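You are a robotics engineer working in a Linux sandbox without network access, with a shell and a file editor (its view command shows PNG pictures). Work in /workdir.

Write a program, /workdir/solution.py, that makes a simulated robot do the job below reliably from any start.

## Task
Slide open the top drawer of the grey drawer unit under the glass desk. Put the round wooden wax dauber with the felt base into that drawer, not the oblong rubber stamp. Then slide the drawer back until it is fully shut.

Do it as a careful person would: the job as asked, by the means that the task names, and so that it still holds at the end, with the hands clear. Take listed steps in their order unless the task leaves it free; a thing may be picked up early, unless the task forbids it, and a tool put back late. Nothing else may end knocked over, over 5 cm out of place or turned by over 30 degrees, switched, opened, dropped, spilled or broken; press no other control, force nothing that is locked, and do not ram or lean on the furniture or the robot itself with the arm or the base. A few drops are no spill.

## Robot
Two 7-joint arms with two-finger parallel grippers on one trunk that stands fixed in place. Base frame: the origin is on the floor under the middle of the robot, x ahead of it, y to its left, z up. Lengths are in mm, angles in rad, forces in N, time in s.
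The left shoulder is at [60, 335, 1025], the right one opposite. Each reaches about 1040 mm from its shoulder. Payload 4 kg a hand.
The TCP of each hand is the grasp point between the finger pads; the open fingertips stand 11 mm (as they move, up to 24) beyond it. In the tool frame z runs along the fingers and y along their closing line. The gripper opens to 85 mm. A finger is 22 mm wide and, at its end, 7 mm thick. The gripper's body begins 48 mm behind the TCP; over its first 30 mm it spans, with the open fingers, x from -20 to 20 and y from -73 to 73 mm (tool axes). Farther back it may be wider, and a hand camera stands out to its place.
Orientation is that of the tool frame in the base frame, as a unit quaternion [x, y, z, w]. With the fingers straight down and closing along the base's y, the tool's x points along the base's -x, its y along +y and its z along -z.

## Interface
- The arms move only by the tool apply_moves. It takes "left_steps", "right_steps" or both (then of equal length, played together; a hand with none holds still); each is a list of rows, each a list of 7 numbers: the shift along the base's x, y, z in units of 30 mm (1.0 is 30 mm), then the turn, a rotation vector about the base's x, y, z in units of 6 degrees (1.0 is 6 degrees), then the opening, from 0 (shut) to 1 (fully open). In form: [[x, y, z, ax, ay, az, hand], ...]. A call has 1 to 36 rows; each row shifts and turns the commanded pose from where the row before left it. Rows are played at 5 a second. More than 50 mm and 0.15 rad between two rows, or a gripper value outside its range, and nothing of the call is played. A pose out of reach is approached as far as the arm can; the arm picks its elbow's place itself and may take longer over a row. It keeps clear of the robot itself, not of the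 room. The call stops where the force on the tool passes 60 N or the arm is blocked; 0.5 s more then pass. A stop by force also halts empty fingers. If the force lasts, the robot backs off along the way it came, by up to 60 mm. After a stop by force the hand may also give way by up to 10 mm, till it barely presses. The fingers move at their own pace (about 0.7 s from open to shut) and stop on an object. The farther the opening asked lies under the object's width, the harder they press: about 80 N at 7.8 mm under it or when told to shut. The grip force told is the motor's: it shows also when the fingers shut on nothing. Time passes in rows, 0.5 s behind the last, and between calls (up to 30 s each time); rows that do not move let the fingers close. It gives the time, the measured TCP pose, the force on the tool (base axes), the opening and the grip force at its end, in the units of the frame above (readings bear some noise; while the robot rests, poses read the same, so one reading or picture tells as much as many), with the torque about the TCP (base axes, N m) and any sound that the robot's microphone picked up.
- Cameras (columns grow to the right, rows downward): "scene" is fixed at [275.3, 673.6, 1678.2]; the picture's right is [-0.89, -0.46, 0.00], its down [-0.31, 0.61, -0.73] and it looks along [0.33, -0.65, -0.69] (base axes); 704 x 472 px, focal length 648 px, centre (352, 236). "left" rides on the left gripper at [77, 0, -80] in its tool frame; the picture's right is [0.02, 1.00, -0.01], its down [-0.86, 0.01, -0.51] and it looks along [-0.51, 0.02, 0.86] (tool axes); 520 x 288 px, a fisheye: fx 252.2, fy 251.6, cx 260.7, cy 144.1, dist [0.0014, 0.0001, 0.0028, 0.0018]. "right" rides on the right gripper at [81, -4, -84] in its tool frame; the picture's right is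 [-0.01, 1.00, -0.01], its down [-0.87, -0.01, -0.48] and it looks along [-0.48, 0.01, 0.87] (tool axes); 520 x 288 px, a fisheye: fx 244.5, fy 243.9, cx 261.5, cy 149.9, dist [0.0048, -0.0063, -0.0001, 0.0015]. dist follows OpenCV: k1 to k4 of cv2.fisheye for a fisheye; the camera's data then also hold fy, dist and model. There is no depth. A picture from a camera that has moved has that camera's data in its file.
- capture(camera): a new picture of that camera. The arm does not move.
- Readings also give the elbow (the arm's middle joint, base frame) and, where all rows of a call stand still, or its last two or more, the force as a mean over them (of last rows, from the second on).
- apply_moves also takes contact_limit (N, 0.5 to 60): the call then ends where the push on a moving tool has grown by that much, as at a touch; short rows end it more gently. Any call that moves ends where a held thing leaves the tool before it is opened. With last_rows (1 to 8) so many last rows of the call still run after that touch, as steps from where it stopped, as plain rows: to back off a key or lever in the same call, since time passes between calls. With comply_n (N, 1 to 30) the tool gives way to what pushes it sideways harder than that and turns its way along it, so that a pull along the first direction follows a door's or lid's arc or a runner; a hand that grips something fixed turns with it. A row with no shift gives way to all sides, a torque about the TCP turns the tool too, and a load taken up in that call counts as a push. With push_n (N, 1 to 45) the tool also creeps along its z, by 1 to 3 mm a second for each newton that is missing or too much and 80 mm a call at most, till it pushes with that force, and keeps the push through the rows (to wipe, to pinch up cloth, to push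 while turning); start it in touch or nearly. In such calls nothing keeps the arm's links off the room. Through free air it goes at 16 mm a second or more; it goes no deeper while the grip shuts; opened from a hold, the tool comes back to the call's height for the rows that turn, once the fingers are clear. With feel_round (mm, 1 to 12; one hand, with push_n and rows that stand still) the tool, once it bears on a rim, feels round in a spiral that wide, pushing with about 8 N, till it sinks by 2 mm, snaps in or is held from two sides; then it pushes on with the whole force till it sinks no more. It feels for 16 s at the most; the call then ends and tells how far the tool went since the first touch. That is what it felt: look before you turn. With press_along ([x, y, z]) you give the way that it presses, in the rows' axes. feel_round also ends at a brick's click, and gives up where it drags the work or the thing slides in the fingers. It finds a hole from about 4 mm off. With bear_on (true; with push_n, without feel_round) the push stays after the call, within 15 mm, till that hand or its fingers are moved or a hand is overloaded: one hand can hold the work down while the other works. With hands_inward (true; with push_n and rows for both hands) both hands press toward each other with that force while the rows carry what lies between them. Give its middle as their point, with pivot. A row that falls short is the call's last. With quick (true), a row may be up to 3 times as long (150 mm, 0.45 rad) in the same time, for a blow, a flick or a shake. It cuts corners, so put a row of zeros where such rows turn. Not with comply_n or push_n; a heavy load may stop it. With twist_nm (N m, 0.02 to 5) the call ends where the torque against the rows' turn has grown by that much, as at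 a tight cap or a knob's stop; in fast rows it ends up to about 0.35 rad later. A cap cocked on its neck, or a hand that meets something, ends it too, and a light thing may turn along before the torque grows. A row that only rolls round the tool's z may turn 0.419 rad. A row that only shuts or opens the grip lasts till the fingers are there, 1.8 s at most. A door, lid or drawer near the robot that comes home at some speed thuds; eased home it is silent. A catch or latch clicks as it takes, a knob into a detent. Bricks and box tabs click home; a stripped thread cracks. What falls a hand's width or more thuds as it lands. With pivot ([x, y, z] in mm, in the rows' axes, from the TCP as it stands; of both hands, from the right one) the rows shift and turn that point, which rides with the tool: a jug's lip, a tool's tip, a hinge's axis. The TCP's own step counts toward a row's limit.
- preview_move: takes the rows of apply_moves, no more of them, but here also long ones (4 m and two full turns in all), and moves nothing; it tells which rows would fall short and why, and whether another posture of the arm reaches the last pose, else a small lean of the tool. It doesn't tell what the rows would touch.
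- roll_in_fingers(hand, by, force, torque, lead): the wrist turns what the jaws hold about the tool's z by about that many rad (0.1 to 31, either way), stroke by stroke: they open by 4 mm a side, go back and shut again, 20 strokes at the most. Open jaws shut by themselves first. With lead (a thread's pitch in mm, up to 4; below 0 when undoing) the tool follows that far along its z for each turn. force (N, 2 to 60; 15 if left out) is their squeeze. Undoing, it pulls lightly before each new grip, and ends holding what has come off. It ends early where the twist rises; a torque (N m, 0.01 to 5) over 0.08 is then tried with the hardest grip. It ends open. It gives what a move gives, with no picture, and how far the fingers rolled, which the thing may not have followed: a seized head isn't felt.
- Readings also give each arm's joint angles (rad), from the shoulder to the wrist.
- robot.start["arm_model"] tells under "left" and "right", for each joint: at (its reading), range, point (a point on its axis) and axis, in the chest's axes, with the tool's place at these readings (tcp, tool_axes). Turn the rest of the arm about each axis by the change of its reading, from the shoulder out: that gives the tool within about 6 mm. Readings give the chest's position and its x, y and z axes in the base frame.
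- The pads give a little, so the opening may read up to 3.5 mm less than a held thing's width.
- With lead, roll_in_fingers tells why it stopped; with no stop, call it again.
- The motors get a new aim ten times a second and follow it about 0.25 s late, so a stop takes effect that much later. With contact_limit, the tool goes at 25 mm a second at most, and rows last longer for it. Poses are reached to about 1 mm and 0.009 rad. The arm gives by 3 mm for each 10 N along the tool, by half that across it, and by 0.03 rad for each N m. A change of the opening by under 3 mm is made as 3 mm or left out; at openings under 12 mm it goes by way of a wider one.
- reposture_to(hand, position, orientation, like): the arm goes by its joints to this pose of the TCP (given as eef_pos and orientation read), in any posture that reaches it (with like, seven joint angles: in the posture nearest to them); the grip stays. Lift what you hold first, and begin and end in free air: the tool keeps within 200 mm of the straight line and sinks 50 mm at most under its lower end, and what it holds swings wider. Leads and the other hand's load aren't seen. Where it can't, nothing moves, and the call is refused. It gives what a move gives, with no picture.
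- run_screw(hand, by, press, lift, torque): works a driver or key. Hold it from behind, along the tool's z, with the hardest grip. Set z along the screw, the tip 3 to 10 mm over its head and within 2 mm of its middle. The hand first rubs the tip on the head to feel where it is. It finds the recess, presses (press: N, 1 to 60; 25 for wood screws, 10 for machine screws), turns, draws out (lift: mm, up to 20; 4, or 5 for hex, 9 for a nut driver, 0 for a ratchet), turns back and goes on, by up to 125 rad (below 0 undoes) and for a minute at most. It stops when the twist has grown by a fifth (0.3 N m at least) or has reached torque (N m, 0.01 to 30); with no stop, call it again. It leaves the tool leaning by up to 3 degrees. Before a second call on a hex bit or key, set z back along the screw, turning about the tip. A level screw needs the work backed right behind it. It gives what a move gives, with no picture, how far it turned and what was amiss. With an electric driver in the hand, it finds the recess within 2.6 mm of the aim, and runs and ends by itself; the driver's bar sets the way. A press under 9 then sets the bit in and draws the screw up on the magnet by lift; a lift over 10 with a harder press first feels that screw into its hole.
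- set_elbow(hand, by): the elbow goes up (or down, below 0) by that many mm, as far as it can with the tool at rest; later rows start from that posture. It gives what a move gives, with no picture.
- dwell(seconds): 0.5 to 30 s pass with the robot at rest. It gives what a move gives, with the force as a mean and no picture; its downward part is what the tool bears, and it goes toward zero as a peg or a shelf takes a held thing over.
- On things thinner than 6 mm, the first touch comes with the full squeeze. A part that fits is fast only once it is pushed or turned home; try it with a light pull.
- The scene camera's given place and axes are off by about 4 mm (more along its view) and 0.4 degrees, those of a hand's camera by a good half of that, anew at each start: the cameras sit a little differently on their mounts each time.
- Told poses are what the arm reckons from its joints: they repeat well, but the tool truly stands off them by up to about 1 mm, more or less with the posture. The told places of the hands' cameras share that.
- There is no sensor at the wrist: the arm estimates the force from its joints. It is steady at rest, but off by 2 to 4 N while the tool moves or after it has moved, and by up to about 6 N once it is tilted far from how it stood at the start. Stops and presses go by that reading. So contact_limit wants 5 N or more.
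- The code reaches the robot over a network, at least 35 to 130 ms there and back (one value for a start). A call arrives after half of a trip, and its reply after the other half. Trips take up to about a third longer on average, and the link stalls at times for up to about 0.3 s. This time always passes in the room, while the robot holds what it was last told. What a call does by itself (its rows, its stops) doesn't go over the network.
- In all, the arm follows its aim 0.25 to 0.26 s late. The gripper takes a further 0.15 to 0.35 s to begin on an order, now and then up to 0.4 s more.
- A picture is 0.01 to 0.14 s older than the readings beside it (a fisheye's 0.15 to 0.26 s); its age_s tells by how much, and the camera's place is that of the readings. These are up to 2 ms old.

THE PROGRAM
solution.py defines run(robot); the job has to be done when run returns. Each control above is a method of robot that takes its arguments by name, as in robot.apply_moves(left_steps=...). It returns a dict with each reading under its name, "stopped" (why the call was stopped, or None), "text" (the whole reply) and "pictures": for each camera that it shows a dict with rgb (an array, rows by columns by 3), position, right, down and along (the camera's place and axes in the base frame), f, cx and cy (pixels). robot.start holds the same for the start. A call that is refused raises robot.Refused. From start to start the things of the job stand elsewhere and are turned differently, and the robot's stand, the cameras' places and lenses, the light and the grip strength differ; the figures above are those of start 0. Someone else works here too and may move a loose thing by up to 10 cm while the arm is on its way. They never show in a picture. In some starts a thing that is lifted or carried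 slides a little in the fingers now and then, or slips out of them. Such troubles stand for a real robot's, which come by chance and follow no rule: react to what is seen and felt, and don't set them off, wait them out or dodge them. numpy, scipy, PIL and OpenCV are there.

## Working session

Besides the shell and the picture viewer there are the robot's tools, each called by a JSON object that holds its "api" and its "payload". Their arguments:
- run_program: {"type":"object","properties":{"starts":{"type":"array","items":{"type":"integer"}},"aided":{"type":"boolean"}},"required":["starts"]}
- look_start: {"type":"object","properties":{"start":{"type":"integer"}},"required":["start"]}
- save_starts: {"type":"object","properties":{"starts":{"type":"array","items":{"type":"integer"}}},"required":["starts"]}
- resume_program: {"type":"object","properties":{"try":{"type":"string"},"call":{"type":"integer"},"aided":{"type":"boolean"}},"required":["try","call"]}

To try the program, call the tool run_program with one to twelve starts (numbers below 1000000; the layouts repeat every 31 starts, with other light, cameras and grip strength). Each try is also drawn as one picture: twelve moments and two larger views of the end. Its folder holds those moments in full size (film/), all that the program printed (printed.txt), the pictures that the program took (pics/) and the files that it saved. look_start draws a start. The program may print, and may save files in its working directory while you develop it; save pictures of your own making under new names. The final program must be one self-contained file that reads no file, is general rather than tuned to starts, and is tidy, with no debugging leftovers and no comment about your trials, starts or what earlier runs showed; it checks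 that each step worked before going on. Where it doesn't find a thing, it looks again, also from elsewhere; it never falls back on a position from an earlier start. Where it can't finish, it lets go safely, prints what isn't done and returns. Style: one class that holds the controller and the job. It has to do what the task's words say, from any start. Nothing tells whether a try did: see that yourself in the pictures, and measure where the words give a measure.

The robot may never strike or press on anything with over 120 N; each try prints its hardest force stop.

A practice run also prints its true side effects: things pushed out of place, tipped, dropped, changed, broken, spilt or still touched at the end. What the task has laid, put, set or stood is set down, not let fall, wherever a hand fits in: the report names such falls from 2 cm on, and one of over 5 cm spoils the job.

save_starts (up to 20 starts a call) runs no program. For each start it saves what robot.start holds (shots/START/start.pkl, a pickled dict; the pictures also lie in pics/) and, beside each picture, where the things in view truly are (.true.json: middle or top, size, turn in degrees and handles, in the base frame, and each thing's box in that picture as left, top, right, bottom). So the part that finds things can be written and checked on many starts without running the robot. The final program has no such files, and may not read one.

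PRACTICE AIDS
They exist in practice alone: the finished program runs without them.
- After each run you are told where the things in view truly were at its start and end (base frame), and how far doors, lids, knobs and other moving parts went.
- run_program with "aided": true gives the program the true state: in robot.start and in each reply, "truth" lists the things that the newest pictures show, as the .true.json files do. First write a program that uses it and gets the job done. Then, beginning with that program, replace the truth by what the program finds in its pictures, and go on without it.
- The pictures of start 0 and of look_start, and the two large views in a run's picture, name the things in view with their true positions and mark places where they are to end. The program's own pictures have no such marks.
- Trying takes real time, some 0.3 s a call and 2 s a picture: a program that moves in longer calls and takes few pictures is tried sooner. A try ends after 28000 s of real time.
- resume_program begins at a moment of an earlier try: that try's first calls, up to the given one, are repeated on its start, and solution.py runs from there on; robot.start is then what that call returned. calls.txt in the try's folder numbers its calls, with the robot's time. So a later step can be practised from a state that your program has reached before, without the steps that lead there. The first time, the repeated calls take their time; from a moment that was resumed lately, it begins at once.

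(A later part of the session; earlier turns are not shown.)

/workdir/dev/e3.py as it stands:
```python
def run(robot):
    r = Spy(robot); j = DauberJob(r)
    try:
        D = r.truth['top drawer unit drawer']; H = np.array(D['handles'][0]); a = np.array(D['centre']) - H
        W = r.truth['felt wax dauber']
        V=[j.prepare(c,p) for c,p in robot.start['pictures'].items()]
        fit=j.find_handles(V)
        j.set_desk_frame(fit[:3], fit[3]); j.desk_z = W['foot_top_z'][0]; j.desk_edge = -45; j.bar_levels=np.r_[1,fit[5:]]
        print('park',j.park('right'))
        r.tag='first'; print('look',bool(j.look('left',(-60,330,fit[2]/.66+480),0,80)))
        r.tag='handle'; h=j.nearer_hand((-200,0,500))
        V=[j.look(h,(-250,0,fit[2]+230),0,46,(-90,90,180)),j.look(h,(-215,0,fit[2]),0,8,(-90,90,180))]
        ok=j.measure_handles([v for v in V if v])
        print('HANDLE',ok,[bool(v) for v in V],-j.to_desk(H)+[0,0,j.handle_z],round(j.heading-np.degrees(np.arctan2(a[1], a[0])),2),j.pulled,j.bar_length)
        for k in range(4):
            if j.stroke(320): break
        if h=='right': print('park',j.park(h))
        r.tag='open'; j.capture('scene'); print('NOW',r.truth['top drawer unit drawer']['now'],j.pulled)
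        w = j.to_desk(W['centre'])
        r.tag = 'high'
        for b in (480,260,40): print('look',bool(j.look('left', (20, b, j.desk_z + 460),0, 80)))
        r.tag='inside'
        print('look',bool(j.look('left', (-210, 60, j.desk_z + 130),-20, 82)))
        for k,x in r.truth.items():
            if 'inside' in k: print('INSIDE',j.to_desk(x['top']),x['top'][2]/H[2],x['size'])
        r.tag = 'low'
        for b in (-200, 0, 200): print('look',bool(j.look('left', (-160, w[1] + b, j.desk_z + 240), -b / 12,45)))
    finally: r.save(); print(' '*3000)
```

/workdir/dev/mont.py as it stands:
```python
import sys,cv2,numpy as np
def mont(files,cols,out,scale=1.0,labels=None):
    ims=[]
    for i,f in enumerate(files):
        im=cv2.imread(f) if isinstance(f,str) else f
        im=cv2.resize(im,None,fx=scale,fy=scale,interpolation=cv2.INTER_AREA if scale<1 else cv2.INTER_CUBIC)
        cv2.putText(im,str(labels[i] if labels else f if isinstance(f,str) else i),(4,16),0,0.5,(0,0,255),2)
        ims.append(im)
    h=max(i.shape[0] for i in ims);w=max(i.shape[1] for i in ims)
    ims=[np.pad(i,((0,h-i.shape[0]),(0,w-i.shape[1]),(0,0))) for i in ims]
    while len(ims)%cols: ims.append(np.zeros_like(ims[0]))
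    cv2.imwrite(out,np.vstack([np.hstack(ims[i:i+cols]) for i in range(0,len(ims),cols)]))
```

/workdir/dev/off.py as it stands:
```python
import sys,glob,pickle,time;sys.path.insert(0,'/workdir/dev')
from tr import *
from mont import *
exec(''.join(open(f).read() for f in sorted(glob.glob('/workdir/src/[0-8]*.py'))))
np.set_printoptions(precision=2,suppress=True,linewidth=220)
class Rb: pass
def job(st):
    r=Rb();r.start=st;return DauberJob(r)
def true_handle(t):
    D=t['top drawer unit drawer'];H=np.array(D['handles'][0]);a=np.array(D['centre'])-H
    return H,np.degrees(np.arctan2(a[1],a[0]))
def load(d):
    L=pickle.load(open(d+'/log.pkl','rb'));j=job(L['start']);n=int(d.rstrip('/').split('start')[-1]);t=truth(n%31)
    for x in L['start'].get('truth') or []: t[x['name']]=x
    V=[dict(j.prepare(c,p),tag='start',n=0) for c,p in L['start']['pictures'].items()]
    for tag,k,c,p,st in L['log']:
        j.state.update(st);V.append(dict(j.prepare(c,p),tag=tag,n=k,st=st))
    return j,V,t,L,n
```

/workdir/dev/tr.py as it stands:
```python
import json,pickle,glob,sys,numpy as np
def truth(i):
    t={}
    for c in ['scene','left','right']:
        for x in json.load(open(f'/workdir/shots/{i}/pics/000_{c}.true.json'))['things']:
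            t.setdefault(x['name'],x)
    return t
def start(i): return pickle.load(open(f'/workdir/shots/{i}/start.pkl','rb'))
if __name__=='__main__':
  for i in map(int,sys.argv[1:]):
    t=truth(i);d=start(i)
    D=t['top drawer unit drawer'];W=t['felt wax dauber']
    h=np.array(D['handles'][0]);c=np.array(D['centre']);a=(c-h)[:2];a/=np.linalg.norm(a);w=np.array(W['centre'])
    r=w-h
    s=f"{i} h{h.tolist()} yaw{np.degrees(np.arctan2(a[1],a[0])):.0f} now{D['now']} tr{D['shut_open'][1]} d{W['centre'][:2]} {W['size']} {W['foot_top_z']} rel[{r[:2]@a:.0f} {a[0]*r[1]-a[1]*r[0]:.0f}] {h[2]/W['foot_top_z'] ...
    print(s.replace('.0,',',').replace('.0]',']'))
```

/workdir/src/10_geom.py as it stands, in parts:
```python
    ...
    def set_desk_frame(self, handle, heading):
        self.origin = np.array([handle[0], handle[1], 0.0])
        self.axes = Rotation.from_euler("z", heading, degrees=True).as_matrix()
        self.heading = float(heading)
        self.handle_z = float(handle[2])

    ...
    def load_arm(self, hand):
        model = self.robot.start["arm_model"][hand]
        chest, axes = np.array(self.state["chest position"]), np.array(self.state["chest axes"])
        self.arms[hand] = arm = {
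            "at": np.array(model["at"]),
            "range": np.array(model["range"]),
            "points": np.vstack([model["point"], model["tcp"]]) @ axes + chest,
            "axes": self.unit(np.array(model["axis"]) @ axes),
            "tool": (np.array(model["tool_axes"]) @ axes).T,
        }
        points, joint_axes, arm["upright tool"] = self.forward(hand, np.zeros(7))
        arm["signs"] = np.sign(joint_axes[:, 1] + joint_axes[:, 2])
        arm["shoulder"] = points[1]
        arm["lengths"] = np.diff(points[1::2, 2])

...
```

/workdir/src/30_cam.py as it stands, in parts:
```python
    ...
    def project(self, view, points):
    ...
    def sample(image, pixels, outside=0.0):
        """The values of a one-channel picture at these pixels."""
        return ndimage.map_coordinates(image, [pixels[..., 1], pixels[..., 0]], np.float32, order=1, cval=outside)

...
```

```bash
cd /workdir; cat > dev/v1.py <<'E'
from off import *
ims=[];lab=[]
for d in sys.argv[1:]:
    j,V,t,L,n=load('/workdir/runs/'+d)
    for v in V:
        if v['tag'] in('first','high','low','inside'):
            ims.append(np.ascontiguousarray(v['rgb'][...,::-1]));lab.append(f"{n} {v['tag']}")
mont(ims,3,'/workdir/dev/o.png',1.0,lab)
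E
cd dev; python3 v1.py 008_start6; cat ../runs/008_start9/printed.txt | cut -c1-220 | head -90
```

```text
   # 1 repos right 7.7 dq 0.03 of 0.66 in 7.7 [438.5, -307.7, 1152.3] F [-0.2, 0.5, -2.1] w 85.3 el [ 119. -401. 1435.]  
   # 2 repos right 10.2 dq 0.05 of 0.66 in 2.5 [380.2, -420.4, 1230.4] F [-0.4, -1.0, -0.9] w 85.3 el [  56. -381. 1443.]  
park True
   # 3 repos left 13.5 dq 0.00 of 0.86 in 3.3 [625.4, -10.1, 1242.1] F [0.3, 0.5, 0.2] w 85.3 el [ 230.  408. 1402.]  
   # 4 repos left 16.6 dq 0.11 of 0.80 in 3.1 [770.8, 129.3, 1353.4] F [-2.1, 0.6, -0.1] w 85.3 el [ 228.  426. 1399.]  
   # 5 repos left 20.1 dq 0.01 of 0.93 in 3.5 [671.4, 275.3, 1155.3] F [0.5, 1.2, -0.1] w 85.3 el [ 240.  474. 1377.]  
look True
   # 7 repos right 22.9 dq 0.02 of 0.69 in 2.8 [548.5, -357.0, 1104.1] F [-0.2, -0.8, -0.3] w 85.3 el [ 178. -452. 1410.]  
   # 8 repos right 25.4 dq 0.03 of 0.65 in 2.5 [631.5, -198.1, 890.3] F [-0.4, -1.6, -0.1] w 85.3 el [ 334. -365. 1342.]  
   # 9 repos right 28.0 dq 0.02 of 0.69 in 2.6 [609.2, -69.8, 694.2] F [-0.6, -1.3, 0.4] w 85.3 el [ 361. -139. 1249.]  
   # 11 repos right 30.6 dq 0.01 of 0.55 in 2.6 [640.9, -42.1, 583.3] F [-1.9, -1.0, 1.6] w 85.3 el [ 368.  -68. 1141.]  
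   # 12 repos right 33.0 dq 0.07 of 0.52 in 2.4 [660.0, -66.4, 537.8] F [-1.0, 0.6, 3.4] w 85.3 el [ 328.   -5. 1020.]  
HANDLE True [True, True] [-5.49 -0.25 -0.15] 0.47 0.0 185.0
   # 14 repos right 39.0 dq 0.02 of 0.91 in 6.0 [699.3, -56.5, 585.2] F [-2.6, 0.1, 1.7] w 85.3 el [ 414. -118. 1108.]  
STROKE 0 stop 224 room 23 [ 0.71  0.   -0.71]
   # 15 apply right 40.7 n2 [699.3, -56.5, 585.3] F [-2.4, 0.0, 1.6] w 42.0 el [ 414. -118. 1108.]  
   # 16 apply right 41.9 n3 [727.2, -54.1, 557.3] F [-1.3, -0.5, 2.3] w 42.0 el [ 419. -116. 1074.]  
   # 17 apply right 44.5 n10 [753.1, -52.4, 531.1] F [-3.3, -0.8, 3.6] w 42.0 el [ 422. -116. 1039.]  
   # 18 apply right 46.2 n2 [756.2, -52.4, 534.2] F [1.3, 1.2, 2.9] w 12.5 el [ 424. -119. 1041.]  
   # 19 apply right 51.2 n22 [533.2, -69.6, 533.9] F [3.5, 1.9, 7.1] w 12.8 el [ 384.  -63. 1056.]  
   # 20 apply right 53.3 n2 [533.2, -69.6, 534.0] F [-0.1, 0.6, 4.4] w 42.3 el [ 384.  -63. 1056.]  
   # 21 apply right 54.7 n4 [498.0, -74.8, 563.0] F [-1.5, -1.3, 0.5] w 42.3 el [ 370.  -51. 1079.]  
   # 22 apply right 56.4 n2 [498.3, -74.6, 563.1] F [-0.8, -1.2, 0.8] w 85.3 el [ 370.  -51. 1079.]  
   # 23 repos right 60.1 dq 0.04 of 0.20 in 3.7 [481.4, -74.7, 589.8] F [-0.4, -1.3, 1.5] w 85.3 el [ 335.  -29. 1130.]  
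STROKE 224 stop 291 room 18 [ 0.64  0.   -0.77]
   # 24 apply right 61.7 n2 [481.1, -74.8, 590.1] F [-0.2, 0.5, 1.6] w 42.3 el [ 335.  -29. 1130.]  
   # 25 apply right 62.9 n3 [507.8, -73.6, 559.5] F [-2.6, -0.3, 3.2] w 42.3 el [ 348.  -34. 1102.]  
   # 26 apply right 65.4 n9 [531.0, -70.6, 531.8] F [-0.2, -0.7, 0.6] w 42.3 el [ 359.  -39. 1080.]  
   # 27 apply right 66.8 n2 [533.8, -70.2, 534.4] F [1.6, -1.9, 4.3] w 12.8 el [ 358.  -39. 1082.]  
   # 28 apply right 69.2 n9 [467.1, -75.4, 534.5] F [4.4, -1.1, 4.2] w 12.8 el [ 331.  -11. 1068.]  
   # 29 apply right 71.3 n2 [467.1, -75.4, 534.5] F [0.2, -2.4, 0.9] w 42.3 el [ 331.  -11. 1069.]  
   # 30 apply right 72.7 n4 [433.8, -78.5, 566.2] F [-0.2, 0.6, -0.4] w 42.3 el [ 311.   -0. 1095.]  
   # 31 apply right 74.4 n2 [433.8, -78.8, 565.8] F [-0.1, 0.2, -0.6] w 85.3 el [ 311.   -0. 1095.]  
   # 32 repos right 79.5 dq 0.02 of 0.09 in 5.1 [414.7, -81.3, 590.6] F [-3.4, 1.1, 1.1] w 85.3 el [ 291.   11. 1113.]  
STROKE 291 stop 299 room 16 [ 0.64  0.   -0.77]
   # 33 apply right 81.1 n2 [415.1, -81.3, 590.2] F [-3.0, -0.3, 0.9] w 42.0 el [ 291.   11. 1112.]  
   # 34 apply right 82.3 n3 [441.2, -78.8, 559.2] F [-2.5, -0.8, 2.2] w 42.0 el [ 307.    5. 1087.]  
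   # 35 apply right 84.8 n9 [462.7, -76.9, 531.9] F [-3.2, 0.2, 2.2] w 42.0 el [ 320.   -2. 1066.]  
   # 36 apply right 86.4 n2 [466.2, -76.3, 535.4] F [-0.3, -1.1, 6.1] w 12.8 el [ 321.   -2. 1069.]  
   # 37 apply right 87.8 n4 [458.1, -77.1, 535.2] F [3.7, 1.1, 2.9] w 12.8 el [ 317.    1. 1066.]  
   # 38 apply right 89.9 n2 [458.1, -77.2, 535.2] F [-0.6, 0.1, -0.5] w 42.3 el [ 317.    1. 1066.]  
   # 39 apply right 91.5 n4 [425.1, -80.0, 566.3] F [-0.7, 0.5, 1.7] w 42.3 el [ 296.   11. 1092.]  
   # 40 apply right 93.1 n2 [425.0, -80.2, 566.6] F [-1.8, 0.3, 1.7] w 85.3 el [ 296.   12. 1093.]  
   # 41 repos right 100.3 dq 0.02 of 0.47 in 7.2 [411.7, -67.1, 593.2] F [-2.1, -2.7, 1.3] w 85.3 el [ 271.   11. 1153.]  
STROKE 299 stop 320 room 13 [ 0.56 -0.17 -0.81]
   # 42 apply right 101.9 n2 [411.8, -67.2, 593.3] F [-1.9, -2.5, 1.5] w 41.5 el [ 271.   11. 1153.]  
   # 43 apply right 103.1 n3 [435.3, -72.7, 560.5] F [-1.9, 0.3, 2.3] w 41.5 el [ 295.    6. 1120.]  
   # 44 apply right 105.6 n9 [455.4, -77.0, 532.0] F [-1.0, 0.4, 3.5] w 41.5 el [ 308.    3. 1092.]  
   # 45 apply right 107.2 n2 [459.2, -76.4, 535.2] F [0.8, -2.6, 5.5] w 12.5 el [ 309.    2. 1094.]  
   # 46 apply right 108.9 n5 [438.7, -78.0, 535.1] F [4.4, 1.1, 5.9] w 12.5 el [ 299.   10. 1091.]  
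   # 47 apply right 110.7 n2 [438.6, -78.0, 535.0] F [0.0, 0.1, 1.9] w 42.3 el [ 299.   10. 1091.]  
   # 48 apply right 112.2 n4 [407.6, -72.8, 568.8] F [-1.9, -1.8, 1.3] w 42.3 el [ 276.   17. 1125.]  
   # 49 apply right 113.8 n2 [407.8, -73.3, 568.9] F [-1.9, -2.0, 1.5] w 84.7 el [ 276.   17. 1125.]  
   # 50 repos right 117.2 dq 0.01 of 0.76 in 3.4 [361.1, -59.8, 668.4] F [-0.1, 0.6, -1.0] w 84.7 el [ 260.  -65. 1284.]  
   # 51 repos right 120.1 dq 0.06 of 0.74 in 2.9 [252.8, -69.4, 832.2] F [2.6, -0.8, -1.5] w 84.7 el [ 199. -196. 1399.]  
   # 52 repos right 122.5 dq 0.07 of 0.52 in 2.4 [399.7, -159.4, 1039.8] F [-0.5, 0.0, -1.7] w 84.7 el [ 111. -269. 1438.]  
   # 53 repos right 124.8 dq 0.03 of 0.60 in 2.3 [380.2, -420.6, 1230.2] F [0.9, 0.6, -0.8] w 84.7 el [  61. -356. 1445.]  
park True
NOW 319.0 319.25413759738495
   # 55 repos left 128.8 dq 0.03 of 1.03 in 4.0 [850.4, 291.3, 1303.7] F [-1.2, 2.2, 0.7] w 85.3 el [ 244.  393. 1398.]  
   # 56 repos left 132.5 dq 0.00 of 0.99 in 3.7 [726.0, 433.2, 1167.8] F [-1.2, 0.3, 0.3] w 85.3 el [ 224.  338. 1412.]  
look True
   # 58 repos left 135.5 dq 0.03 of 0.71 in 3.0 [865.4, 248.0, 1319.9] F [-1.2, 0.8, 0.6] w 85.3 el [ 256.  351. 1396.]  
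   # 59 repos left 138.3 dq 0.04 of 0.67 in 2.8 [876.2, 265.7, 1333.3] F [-2.5, 0.7, 0.0] w 85.3 el [ 285.  370. 1378.]  
   # 60 repos left 141.2 dq 0.01 of 0.71 in 2.9 [745.1, 213.9, 1167.9] F [0.0, 0.5, 0.3] w 85.3 el [ 312.  400. 1355.]  
look True
   # 62 repos left 144.0 dq 0.04 of 0.75 in 2.8 [764.1, -5.7, 1167.3] F [-0.2, 0.8, -0.2] w 85.3 el [ 362.  177. 1275.]  
look True
   # 64 reposture_to REFUSED it found no way there; nothing moved
   # 65 reposture_to REFUSED it found no way there; nothing moved
   # 66 reposture_to REFUSED it found no way there; nothing moved
look False
INSIDE [ 25.5   -0.47 502.  ] 0.9489603024574669 [366.0, 525.0]
   # 67 reposture_to REFUSED it found no way there; nothing moved
   # 68 reposture_to REFUSED it found no way there; nothing moved
   # 69 reposture_to REFUSED it found no way there; nothing moved
look False
   # 70 repos left 148.7 dq 0.02 of 0.65 in 4.7 [638.3, -21.7, 1227.2] F [-1.1, 0.6, -0.4] w 85.3 el [ 271.  175. 1354.]  
   # 71 repos left 151.2 dq 0.00 of 0.65 in 2.5 [537.5, 45.4, 1286.8] F [-1.9, 0.2, 1.1] w 85.3 el [ 174.  212. 1412.]  
   # 72 repos left 154.2 dq 0.01 of 0.76 in 3.0 [513.1, -97.7, 1063.2] F [-1.4, 0.9, 2.0] w 85.3 el [ 177.   63. 1328.]  
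   # 73 repos left 158.2 dq 0.02 of 1.12 in 4.0 [632.1, 248.9, 964.9] F [-1.4, 0.5, 0.0] w 85.3 el [ 222.   96. 1335.]  
look True
   # 75 repos left 161.7 dq 0.02 of 0.53 in 3.5 [571.4, 281.8, 814.5] F [-0.1, -0.2, -0.1] w 85.3 el [ 298.  219. 1354.]  
   # 76 repos left 163.9 dq 0.07 of 0.53 in 2.2 [478.1, 290.6, 780.4] F [-0.1, 0.8, 0.5] w 85.3 el [ 295.  352. 1373.]  
   # 77 repos left 165.8 dq 0.07 of 0.39 in 1.9 [405.0, 332.2, 738.4] F [0.2, -0.1, -0.9] w 85.3 el [ 306.  459. 1341.]  
   # 78 repos left 169.5 dq 0.01 of 0.97 in 3.7 [613.9, 442.3, 965.3] F [-2.7, 1.3, -0.1] w 85.3 el [ 201.  591. 1323.]  
look True
                                                                                                                                                                                                                            
```

View /workdir/dev/o.png

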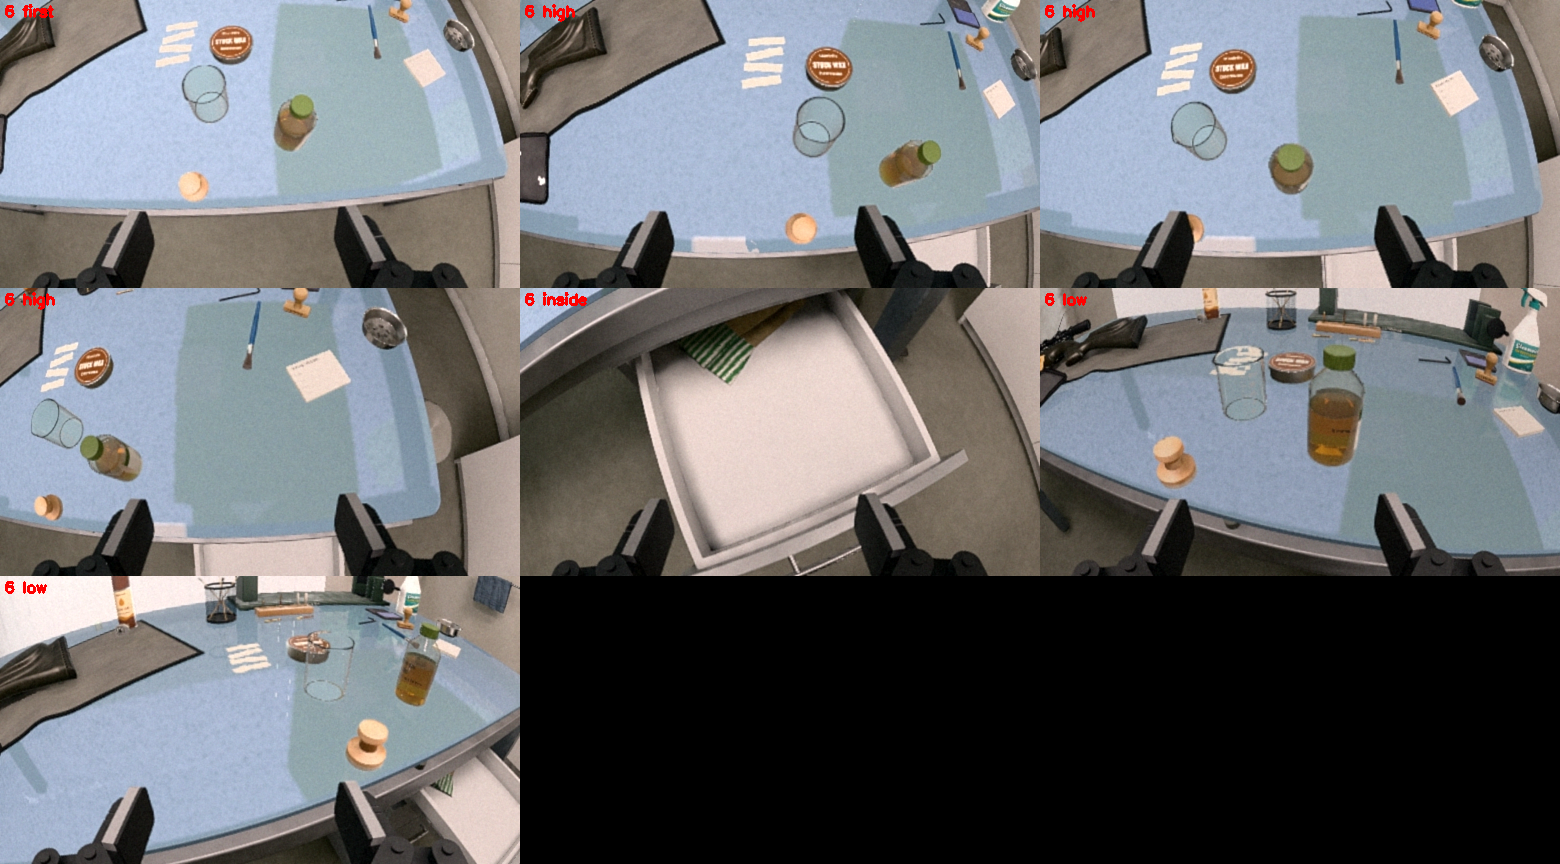

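```bash
cd /workdir/dev; python3 v1.py 008_start24 008_start9
```

```text
(no output)
```

View /workdir/dev/o.png

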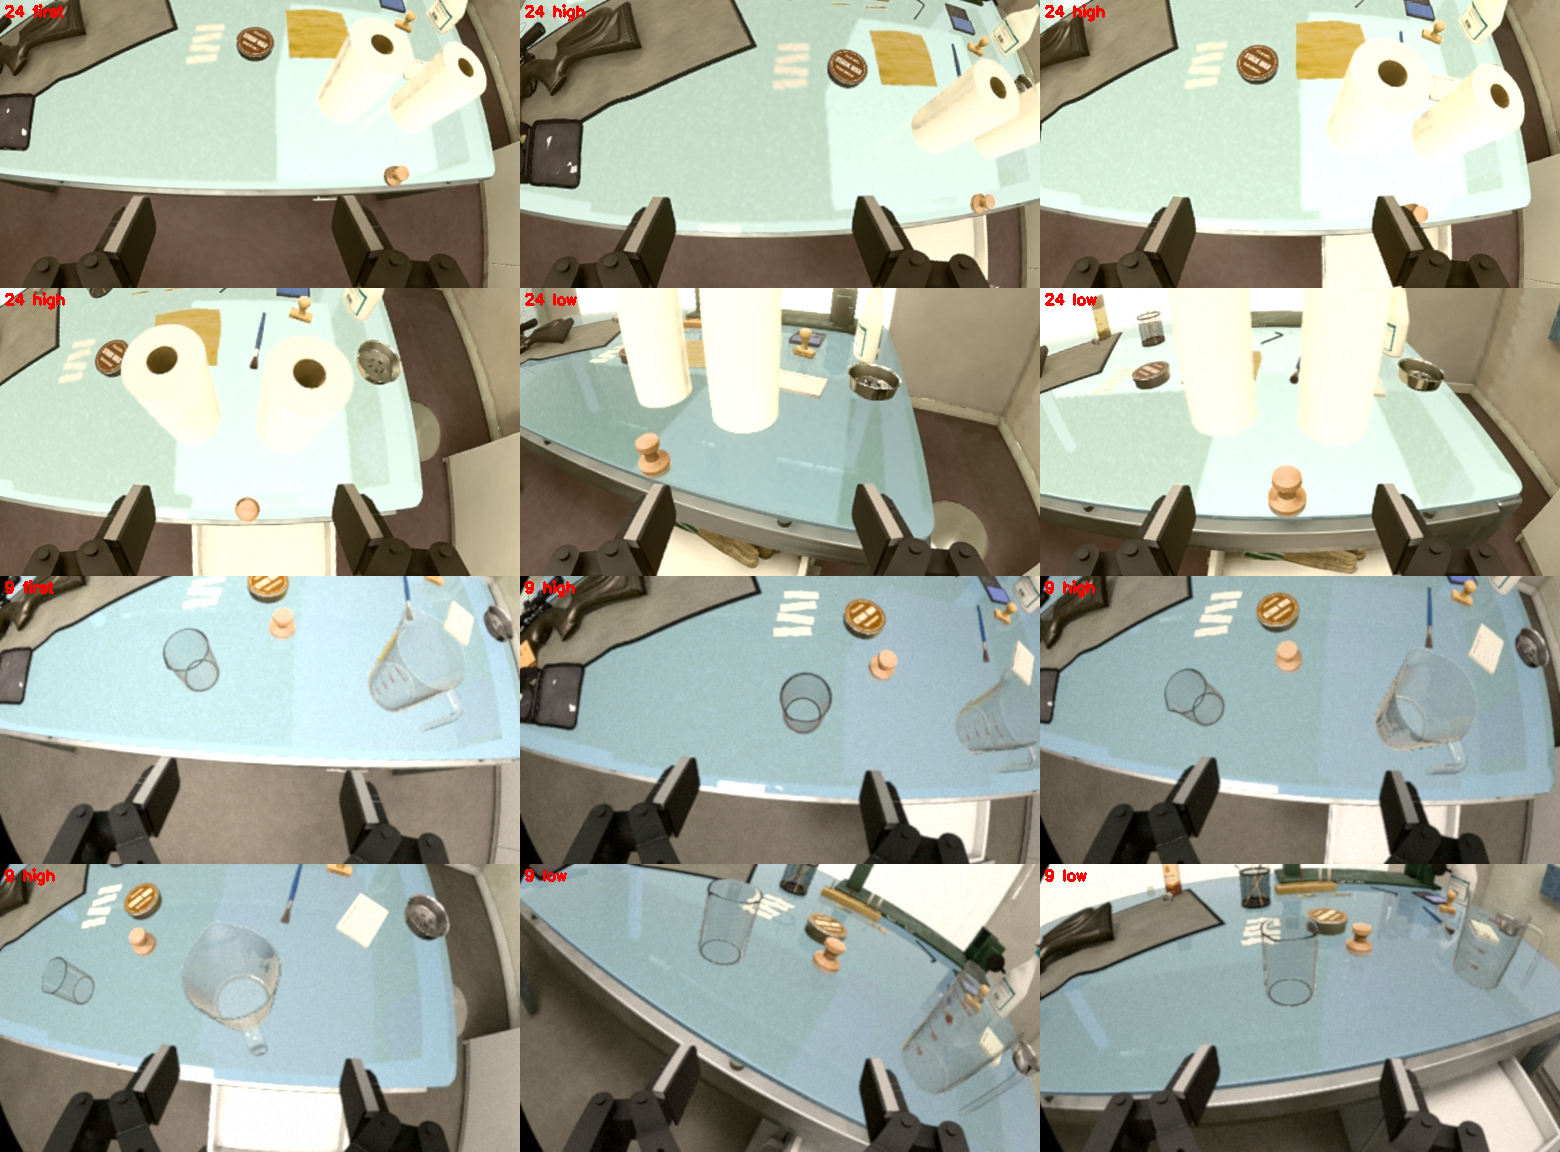

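```bash
cd /workdir/dev; cat > cache.py <<'E'
from off import *
import os
def runs(pat='00[5678]_*'):
    return [d for d in sorted(glob.glob('/workdir/runs/'+pat)) if os.path.exists(d+'/log.pkl')]
def ready(d):
    j,V,t,L,n=load(d)
    H,hd=true_handle(t); j.set_desk_frame(H,hd); j.desk_z=t['felt wax dauber']['foot_top_z'][0]; j.desk_edge=-40
    return j,V,t,L,n
E
cat > v2.py <<'E'
from cache import *
ims=[];lab=[]
for d in runs('00[78]_*'):
    j,V,t,L,n=ready(d)
    W=L['truth']['felt wax dauber'];print(n,W['size'],W['foot_top_z'],np.subtract(W['centre'],t['felt wax dauber']['centre']))
    low=[v for v in V if v['tag']=='low']
    if not low: continue
    v=min(low,key=lambda v:np.linalg.norm(v['position']-W['centre']))
    p=j.project(v,np.array(W['centre']))
    im=cv2.getRectSubPix(np.ascontiguousarray(v['rgb'][...,::-1]),(64,64),tuple(p));ims.append(im);lab.append(f"{n} {W['size'][0]:.0f}x{np.diff(W['foot_top_z'])[0]:.0f}")
mont(ims,6,'/workdir/dev/o.png',4.0,lab)
print(list(L['truth']))
E
python3 v2.py
```

```text
1 [45.0, 45.0, 50.0] [734.0, 784.0] [0. 0. 0.]
10 [45.0, 45.0, 43.0] [668.0, 711.0] [0. 0. 0.]
12 [50.0, 50.0, 57.0] [796.0, 852.0] [0. 0. 0.]
22 [42.0, 42.0, 45.0] [662.0, 707.0] [0. 0. 0.]
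26 [47.0, 47.0, 44.0] [659.0, 702.0] [0. 0. 0.]
4 [46.0, 46.0, 53.0] [836.0, 889.0] [0. 0. 0.]
0 [45.0, 45.0, 58.0] [852.0, 910.0] [0. 0. 0.]
12 [50.0, 50.0, 57.0] [796.0, 852.0] [0. 0. 0.]
19 [46.0, 46.0, 53.0] [787.0, 840.0] [0. 0. 0.]
21 [45.0, 45.0, 62.0] [833.0, 895.0] [0. 0. 0.]
23 [46.0, 46.0, 51.0] [737.0, 788.0] [0. 0. 0.]
24 [41.0, 41.0, 50.0] [666.0, 715.0] [0. 0. 0.]
26 [47.0, 47.0, 44.0] [659.0, 702.0] [0. 0. 0.]
29 [44.0, 44.0, 52.0] [753.0, 805.0] [0. 0. 0.]
30 [43.0, 43.0, 43.0] [667.0, 710.0] [0. 0. 0.]
6 [51.0, 51.0, 51.0] [741.0, 791.0] [0. 0. 0.]
8 [50.0, 50.0, 57.0] [788.0, 844.0] [0. 0. 0.]
9 [51.0, 51.0, 54.0] [827.0, 881.0] [0. 0. 0.]
['top drawer unit drawer', 'felt wax dauber', 'measuring jug', 'lab beaker', 'middle drawer unit drawer', 'top drawer unit drawer inside', 'cleaning patch']
```

View /workdir/dev/o.png

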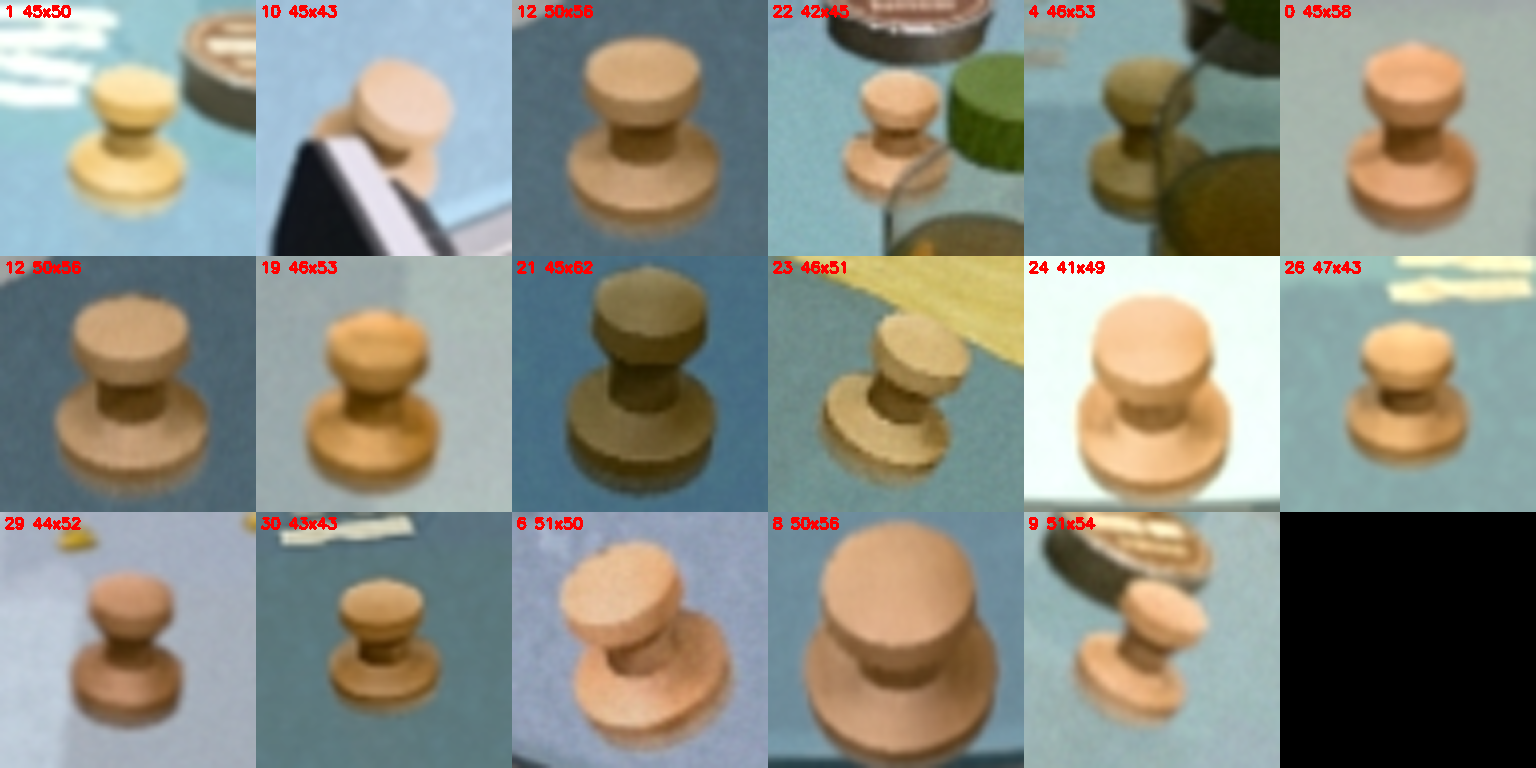

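```bash
cd /workdir/dev; cat > mkcache.py <<'E'
from cache import *
# keeps prepared views small for quick offline tests
for d in runs(sys.argv[1]):
    j,V,t,L,n=ready(d)
    W=L['truth']['felt wax dauber'];c=np.array(W['centre'])
    s=f'{d[-12:]:>12} '
    for v in V:
        if v['tag'] in ('first','high','low'):
            p=j.project(v,c+[0,0,15])
            if j.sample(v['open'],p[None])[0]<1: continue
            col=v['colour'];w=np.log((col[...,0]+15)/(col[...,2]+15))
            ring=p+35*np.array([[np.cos(a),np.sin(a)] for a in np.arange(0,6.28,.3)])
            s+=' %.2f/%.2f'%(j.sample(w,p[None])[0],np.nanmedian(j.sample(w,ring,np.nan)))
    print(s)
E
python3 mkcache.py '00[5678]_*'
```

```text
/005_start13  0.29/-0.15 0.34/-0.15 0.55/-0.10 0.50/-0.12 0.51/-0.12 0.58/-0.12
/005_start20  0.18/-0.29 0.19/-0.26 0.21/-0.25 0.42/-0.20 0.38/-0.23 0.39/-0.24 0.41/-0.25
/005_start24  0.39/-0.11 0.49/-0.00 0.52/-0.04 0.45/-0.03
s/005_start9  0.32/-0.16 0.30/-0.14 0.29/-0.14 0.39/-0.12 0.42/-0.12 0.40/-0.11 0.35/-0.12
s/006_start1  0.30/-0.33 0.29/-0.29 0.30/-0.33 0.29/-0.33 0.42/-0.28 0.39/-0.27 0.37/-0.26 0.35/-0.24
/006_start10  0.24/-0.35 0.17/-0.08 0.20/-0.33 0.23/-0.26
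/006_start20  0.20/-0.25 0.25/-0.30 0.27/-0.26 0.45/-0.21 0.41/-0.24 0.43/-0.24 0.44/-0.25
s/007_start1  0.31/-0.33 0.30/-0.29 0.30/-0.33 0.30/-0.33 0.42/-0.28 0.39/-0.26 0.40/-0.25
/007_start10  0.24/-0.27 0.13/-0.09 0.25/-0.34 0.22/-0.27
/007_start12  0.40/-0.31 0.42/-0.30 0.38/-0.30 0.46/-0.29 0.46/-0.29 0.47/-0.29
/007_start22  0.44/-0.28 0.45/-0.27 0.39/-0.27 0.48/-0.28 0.46/-0.23 0.45/-0.08 0.43/-0.22
/007_start26  0.53/-0.18
s/007_start4  0.58/-0.27 0.57/-0.27 0.67/-0.28 0.72/-0.27 0.89/-0.20 0.60/-0.07 0.66/-0.21
s/008_start0  0.55/-0.03 0.57/-0.06 0.50/-0.03 0.53/-0.02 0.53/-0.03 0.51/-0.10
/008_start12  0.39/-0.31 0.40/-0.31 0.38/-0.31 0.47/-0.29 0.47/-0.30 0.41/-0.29
/008_start19  0.56/-0.05 0.77/-0.06 0.76/-0.08 0.82/-0.08 0.79/-0.04 0.77/-0.05 0.75/-0.05
/008_start21  0.48/-0.47 0.47/-0.48 0.52/-0.48 0.04/-0.31 1.23/-0.49 1.07/-0.50 0.88/-0.42
/008_start23  0.51/-0.24 0.49/-0.23 0.51/-0.24 0.50/-0.20 0.49/-0.17 0.50/-0.09
/008_start24  0.53/-0.03 0.47/-0.02 0.42/-0.03 0.45/-0.07 0.43/-0.03
/008_start26  0.55/-0.19 0.56/-0.19 0.58/-0.18 1.18/0.13 0.59/-0.18 0.60/-0.18
/008_start29  0.48/-0.11 0.51/-0.16 0.54/-0.11 0.57/-0.11 0.55/-0.12 0.55/-0.11 0.59/-0.11
/008_start30  0.54/-0.27 0.57/-0.28 0.52/-0.28 0.51/-0.27 0.66/-0.27 0.69/-0.27 0.67/-0.29
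s/008_start6  0.29/-0.19 0.40/-0.19 0.36/-0.20 0.36/-0.20 0.36/-0.14
s/008_start8  0.43/-0.28 0.41/-0.13 0.47/-0.32 0.46/-0.31 0.46/-0.30
s/008_start9  0.24/-0.15 0.39/-0.17 0.39/-0.14 0.33/-0.15 0.48/-0.11 0.48/-0.11
```

```bash
cd /workdir; ls runs/008_start9; sed -n 60,72p runs/008_start9/calls.txt | cut -c1-400; grep -h "repos" runs/008*/printed.txt | awk '{q=$9; t=$11; if (t>1.6*(0.8+2.3*(q+0.2))) print}' | cut -c1-150
```

```text
calls.txt
film
film.png
log.pkl
pics
printed.txt
solution.py
60 141.2 s reposture_to
61 141.3 s capture
62 144.0 s reposture_to
63 144.1 s capture
64 148.7 s reposture_to
65 151.2 s reposture_to
66 154.2 s reposture_to
67 158.2 s reposture_to
68 158.3 s capture
69 161.7 s reposture_to
70 163.9 s reposture_to
71 165.8 s reposture_to
72 169.5 s reposture_to
   # 1 repos right 7.6 dq 0.05 of 0.77 in 7.6 [379.7, -420.2, 1229.9] F [-0.3, 0.1, 1.2] w 85.0 el [  55. -381. 1443.]  
   # 1 repos right 7.5 dq 0.05 of 0.76 in 7.5 [379.9, -419.7, 1230.0] F [2.2, 1.7, 0.3] w 85.3 el [ 112. -245. 1434.]  
   # 20 repos right 61.1 dq 0.03 of 0.51 in 4.5 [392.8, 10.1, 603.0] F [0.3, 1.8, 0.9] w 85.3 el [ 405. -120. 1143.]  
   # 1 repos right 7.8 dq 0.03 of 0.79 in 7.8 [379.3, -419.9, 1230.4] F [0.2, 0.2, -1.0] w 85.1 el [  59. -359. 1445.]  
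   # 1 repos right 7.3 dq 0.01 of 0.73 in 7.3 [438.2, -301.5, 1180.6] F [-0.2, 2.0, 1.1] w 85.2 el [ 123. -398. 1435.]  
   # 1 repos right 7.7 dq 0.06 of 0.96 in 7.7 [466.7, -199.9, 1131.7] F [0.2, 0.0, 0.4] w 85.2 el [ 135. -208. 1421.]  
   # 1 repos right 7.6 dq 0.03 of 0.95 in 7.6 [469.8, -201.0, 1120.6] F [1.2, -1.9, -0.3] w 85.3 el [ 138. -208. 1420.]  
   # 17 repos left 58.6 dq 0.02 of 0.87 in 9.2 [573.2, 386.1, 492.4] F [1.8, 0.3, 0.1] w 85.3 el [426. 143. 936.]  
   # 1 repos right 7.7 dq 0.04 of 0.95 in 7.7 [499.9, -235.5, 1102.4] F [-0.8, -1.3, -0.5] w 85.3 el [ 167. -209. 1413.]  
   # 1 repos right 6.7 dq 0.02 of 0.53 in 6.7 [462.2, -354.9, 1135.5] F [-0.2, 0.7, -1.5] w 85.1 el [ 147. -469. 1413.]  
   # 11 repos right 37.9 dq 0.03 of 1.06 in 6.4 [717.3, -116.9, 557.3] F [-0.7, 1.8, -2.4] w 85.1 el [ 440. -151. 1047.]  
   # 20 repos right 60.6 dq 0.08 of 0.56 in 4.9 [488.5, -17.7, 728.3] F [-0.5, 1.1, -1.7] w 84.7 el [ 388. -164. 1229.]  
   # 30 repos right 80.5 dq 0.04 of 0.26 in 3.6 [442.7, -111.4, 572.4] F [0.0, 0.7, -1.8] w 85.1 el [ 367.  -51. 1095.]  
   # 39 repos right 98.2 dq 0.05 of 0.06 in 4.0 [422.4, -111.8, 571.8] F [-0.1, 0.4, -2.0] w 85.1 el [ 349.  -31. 1092.]  
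   # 1 repos right 7.1 dq 0.03 of 0.54 in 7.1 [494.4, -394.1, 1125.8] F [0.2, 2.2, -0.2] w 85.0 el [ 170. -496. 1396.]  
   # 14 repos right 52.0 dq 0.01 of 1.44 in 11.7 [653.8, -133.2, 488.0] F [0.0, 1.2, -0.1] w 85.0 el [ 402. -112.  912.]  
   # 23 repos right 77.1 dq 0.01 of 0.58 in 7.1 [478.9, -161.5, 493.8] F [0.3, 1.5, -1.3] w 85.0 el [ 410.  -97. 1022.]  
   # 33 repos right 100.2 dq 0.02 of 0.39 in 7.2 [273.6, -249.9, 455.8] F [0.3, 1.6, 0.0] w 85.0 el [ 464. -216.  995.]  
   # 1 repos right 7.3 dq 0.03 of 0.59 in 7.3 [465.7, -350.4, 1134.0] F [1.8, -0.1, 0.0] w 85.2 el [ 137. -431. 1426.]  
   # 12 repos right 37.5 dq 0.01 of 0.88 in 5.9 [677.4, -59.9, 542.2] F [1.9, -1.3, -0.5] w 85.2 el [ 371.  -46. 1022.]  
   # 21 repos right 61.5 dq 0.03 of 0.70 in 7.0 [463.1, -96.9, 555.3] F [1.6, -0.1, 0.7] w 84.8 el [ 408.  -98. 1073.]  
   # 30 repos right 82.2 dq 0.01 of 0.26 in 6.8 [445.9, -98.0, 562.7] F [1.1, -0.9, -0.8] w 85.2 el [ 419. -130. 1118.]  
   # 1 repos right 7.8 dq 0.07 of 0.94 in 7.8 [380.0, -419.7, 1230.2] F [-0.5, -0.1, -2.4] w 85.2 el [  58. -359. 1445.]  
   # 10 repos right 33.0 dq 0.00 of 0.79 in 5.5 [697.4, -204.8, 587.2] F [-1.2, -1.0, -1.0] w 85.2 el [ 433. -142. 1076.]  
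   # 1 repos right 7.7 dq 0.03 of 0.66 in 7.7 [438.5, -307.7, 1152.3] F [-0.2, 0.5, -2.1] w 85.3 el [ 119. -401. 1435.]  
   # 14 repos right 39.0 dq 0.02 of 0.91 in 6.0 [699.3, -56.5, 585.2] F [-2.6, 0.1, 1.7] w 85.3 el [ 414. -118. 1108.]  
   # 23 repos right 60.1 dq 0.04 of 0.20 in 3.7 [481.4, -74.7, 589.8] F [-0.4, -1.3, 1.5] w 85.3 el [ 335.  -29. 1130.]  
   # 32 repos right 79.5 dq 0.02 of 0.09 in 5.1 [414.7, -81.3, 590.6] F [-3.4, 1.1, 1.1] w 85.3 el [ 291.   11. 1113.]  
   # 41 repos right 100.3 dq 0.02 of 0.47 in 7.2 [411.7, -67.1, 593.2] F [-2.1, -2.7, 1.3] w 85.3 el [ 271.   11. 1153.]  
   # 64 reposture_to REFUSED it found no way there; nothing moved
   # 65 reposture_to REFUSED it found no way there; nothing moved
   # 66 reposture_to REFUSED it found no way there; nothing moved
   # 67 reposture_to REFUSED it found no way there; nothing moved
   # 68 reposture_to REFUSED it found no way there; nothing moved
   # 69 reposture_to REFUSED it found no way there; nothing moved
   # 70 repos left 148.7 dq 0.02 of 0.65 in 4.7 [638.3, -21.7, 1227.2] F [-1.1, 0.6, -0.4] w 85.3 el [ 271.  175. 1354.]  
```

```bash
cd /workdir/dev; cat > t.py <<'E'
from cache import *
j,V,t,L,n=ready('/workdir/runs/008_start9')
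print(j.arms['left']['range'].T, j.arms['left']['shoulder'])
for v in V:
    if 'st' in v: print(v['tag'],v['camera'],v['st']['left_joint angles'],v['st']['right_joint angles'])
E
python3 t.py; python3 tr.py $(seq 0 30) | cut -c1-150
```

```text
[[-3.05 -2.2  -3.05  0.03 -3.05 -2.04 -3.05]
 [ 3.05  2.2   3.05  2.53  3.05  2.04  3.05]] [  60.23  335.4  1024.8 ]
first left [-0.627, 0.593, -1.403, 1.414, -2.035, -1.129, 2.253] [-1.452, 0.134, -1.346, 1.23, 0.127, 1.789, 1.719]
handle right [-0.627, 0.593, -1.403, 1.414, -2.035, -1.129, 2.253] [0.581, 1.007, 0.154, 1.517, -0.059, 0.403, 2.744]
handle right [-0.627, 0.593, -1.403, 1.414, -2.035, -1.129, 2.253] [0.895, 1.576, 0.403, 1.58, -0.497, -0.661, 2.677]
open scene [-0.627, 0.592, -1.401, 1.414, -2.035, -1.129, 2.253] [1.175, -0.072, 1.395, 1.281, 0.051, 1.789, 0.237]
high left [-0.012, 0.396, 0.281, 1.211, -0.265, 0.866, 0.251] [1.173, -0.072, 1.393, 1.281, 0.049, 1.789, 0.237]
high left [-0.236, 0.682, -1.14, 1.066, -2.018, -1.223, 2.307] [1.173, -0.072, 1.393, 1.281, 0.049, 1.789, 0.237]
high left [0.492, 0.946, -0.892, 0.312, -1.881, -1.489, 2.386] [1.171, -0.072, 1.393, 1.281, 0.049, 1.789, 0.239]
low left [0.988, 0.735, 0.642, 2.248, -0.78, -0.801, -0.442] [1.171, -0.073, 1.388, 1.283, 0.051, 1.789, 0.236]
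low left [-1.051, 0.791, -0.646, 2.29, 0.693, -0.883, 0.237] [1.169, -0.073, 1.388, 1.283, 0.051, 1.789, 0.236]
0 h[822, -171, 578] yaw-4 now0.0 tr463.0 d[950, 179] [45, 45, 58] [852, 910] rel[100 359] 0.678 L[432, 156, 1120] R[398, -229, 1136] ch1024.8
1 h[752, -248, 495] yaw-6 now0.0 tr438.0 d[987, 105] [45, 45, 50] [734, 784] rel[194 377] 0.674 L[531, 116, 990] R[524, -410, 1033] ch1024.9
2 h[819, -184, 528] yaw-3 now0.0 tr417.0 d[933, -93] [45, 45, 56] [784, 840] rel[109 97] 0.673 L[451, 87, 1114] R[474, -266, 1077] ch1024.8
3 h[774, -238, 470] yaw-6 now0.0 tr456.0 d[915, 54] [42, 42, 48] [706, 754] rel[110 305] 0.666 L[449, 99, 1040] R[482, -378, 949] ch1024.7
4 h[791, -88, 541] yaw3 now0.0 tr446.0 d[933, 348] [46, 46, 53] [836, 889] rel[162 429] 0.647 L[430, 163, 1084] R[430, -163, 1105] ch1024.8
5 h[801, -217, 493] yaw-4 now0.0 tr390.0 d[856, 157] [46, 46, 47] [719, 766] rel[28 377] 0.686 L[533, 102, 964] R[559, -353, 1009] ch1024.9
6 h[744, -85, 493] yaw3 now-0.0 tr478.0 d[732, 350] [51, 51, 51] [741, 791] rel[12 435] 0.665 L[428, 168, 1072] R[499, -214, 1001] ch1024.8
7 h[762, -126, 509] yaw0 now0.0 tr444.0 d[954, 292] [40, 40, 49] [765, 814] rel[196 416] 0.665 L[441, 132, 1059] R[491, -232, 1029] ch1024.8
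8 h[760, -224, 543] yaw-6 now0.0 tr466.0 d[749, -75] [50, 50, 57] [788, 844] rel[-27 147] 0.689 L[455, 68, 1060] R[373, -268, 1125] ch1024.8
9 h[761, -51, 529] yaw4 now-0.0 tr512.0 d[971, 285] [51, 51, 54] [827, 881] rel[235 319] 0.640 L[492, 232, 1070] R[432, -159, 1057] ch1024.8
10 h[554, 579, 435] yaw52 now0.0 tr394.0 d[300, 754] [45, 45, 43] [668, 711] rel[-21 308] 0.651 L[503, 559, 998] R[374, 45, 913] ch1024.9
11 h[745, 385, 464] yaw39 now0.0 tr422.0 d[739, 463] [44, 44, 49] [674, 723] rel[44 65] 0.688 L[400, 537, 989] R[375, 32, 930] ch1024.9
12 h[759, -248, 512] yaw-7 now0.0 tr511.0 d[865, -231] [50, 50, 57] [796, 852] rel[103 29] 0.643 L[541, 51, 1073] R[429, -458, 1063] ch1024.9
13 h[798, -166, 556] yaw1 now0.0 tr506.0 d[992, 11] [50, 50, 57] [832, 889] rel[196 175] 0.668 L[453, 76, 1098] R[437, -324, 1083] ch1024.7
14 h[757, -72, 518] yaw4 now0.0 tr510.0 d[755, 308] [46, 46, 60] [814, 874] rel[22 379] 0.636 L[413, 204, 1103] R[433, -155, 1142] ch1024.8
15 h[770, -120, 545] yaw0 now0.0 tr455.0 d[744, 106] [47, 47, 53] [824, 877] rel[-24 226] 0.661 L[364, 94, 1153] R[420, -188, 1093] ch1024.7
16 h[749, -73, 529] yaw0 now0.0 tr479.0 d[796, -26] [47, 47, 54] [821, 876] rel[47 47] 0.644 L[447, 105, 1072] R[479, -258, 1075] ch1024.7
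17 h[753, -32, 491] yaw4 now0.0 tr442.0 d[758, 359] [44, 44, 53] [750, 803] rel[32 390] 0.655 L[490, 236, 1063] R[526, -136, 1012] ch1024.8
18 h[761, -118, 509] yaw0 now0.0 tr502.0 d[773, 54] [48, 48, 49] [744, 792] rel[13 172] 0.684 L[530, 122, 992] R[465, -282, 1029] ch1024.6
19 h[752, -216, 507] yaw-4 now0.0 tr514.0 d[894, 30] [46, 46, 53] [787, 840] rel[123 256] 0.644 L[455, 62, 1126] R[412, -354, 1113] ch1024.8
20 h[706, -181, 583] yaw-6 now0.0 tr501.0 d[916, 80] [51, 51, 63] [854, 917] rel[182 281] 0.683 L[365, 89, 1170] R[402, -224, 1131] ch1024.8
21 h[797, -70, 558] yaw4 now0.0 tr433.0 d[850, 353] [45, 45, 62] [833, 895] rel[79 419] 0.670 L[431, 158, 1142] R[438, -140, 1116] ch1024.9
22 h[792, -96, 444] yaw3 now-0.0 tr459.0 d[944, 222] [42, 42, 45] [662, 707] rel[170 309] 0.671 L[521, 155, 981] R[582, -203, 934] ch1024.8
23 h[709, 412, 507] yaw42 now0.0 tr392.0 d[707, 632] [46, 46, 51] [737, 788] rel[145 165] 0.688 L[488, 572, 1006] R[374, 52, 1016] ch1024.7
24 h[616, 451, 457] yaw46 now0.0 tr448.0 d[592, 484] [41, 41, 50] [666, 715] rel[7 40] 0.686 L[344, 487, 892] R[373, 52, 992] ch1024.8
25 h[778, -11, 462] yaw-2 now0.0 tr409.0 d[806, 140] [43, 43, 48] [678, 727] rel[22 152] 0.681 L[520, 283, 961] R[508, -194, 985] ch1024.8
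26 h[562, 597, 419] yaw52 now0.0 tr434.0 d[283, 1003] [47, 47, 44] [659, 702] rel[146 471] 0.636 L[484, 565, 989] R[459, 9, 945] ch1024.8
27 h[799, -130, 503] yaw2 now0.0 tr450.0 d[814, 48] [44, 44, 48] [745, 793] rel[20 177] 0.675 L[453, 81, 1078] R[502, -357, 1010] ch1024.7
28 h[738, -159, 469] yaw-5 now0.0 tr481.0 d[821, 300] [45, 45, 47] [730, 777] rel[39 465] 0.642 L[523, 150, 962] R[510, -190, 1046] ch1024.8
29 h[787, -120, 511] yaw2 now0.0 tr449.0 d[937, 64] [44, 44, 52] [753, 805] rel[155 180] 0.679 L[503, 205, 1039] R[497, -219, 1009] ch1024.7
30 h[725, -165, 456] yaw-2 now0.0 tr448.0 d[876, 243] [43, 43, 43] [667, 710] rel[139 412] 0.684 L[588, 218, 908] R[571, -260, 958] ch1024.8
```

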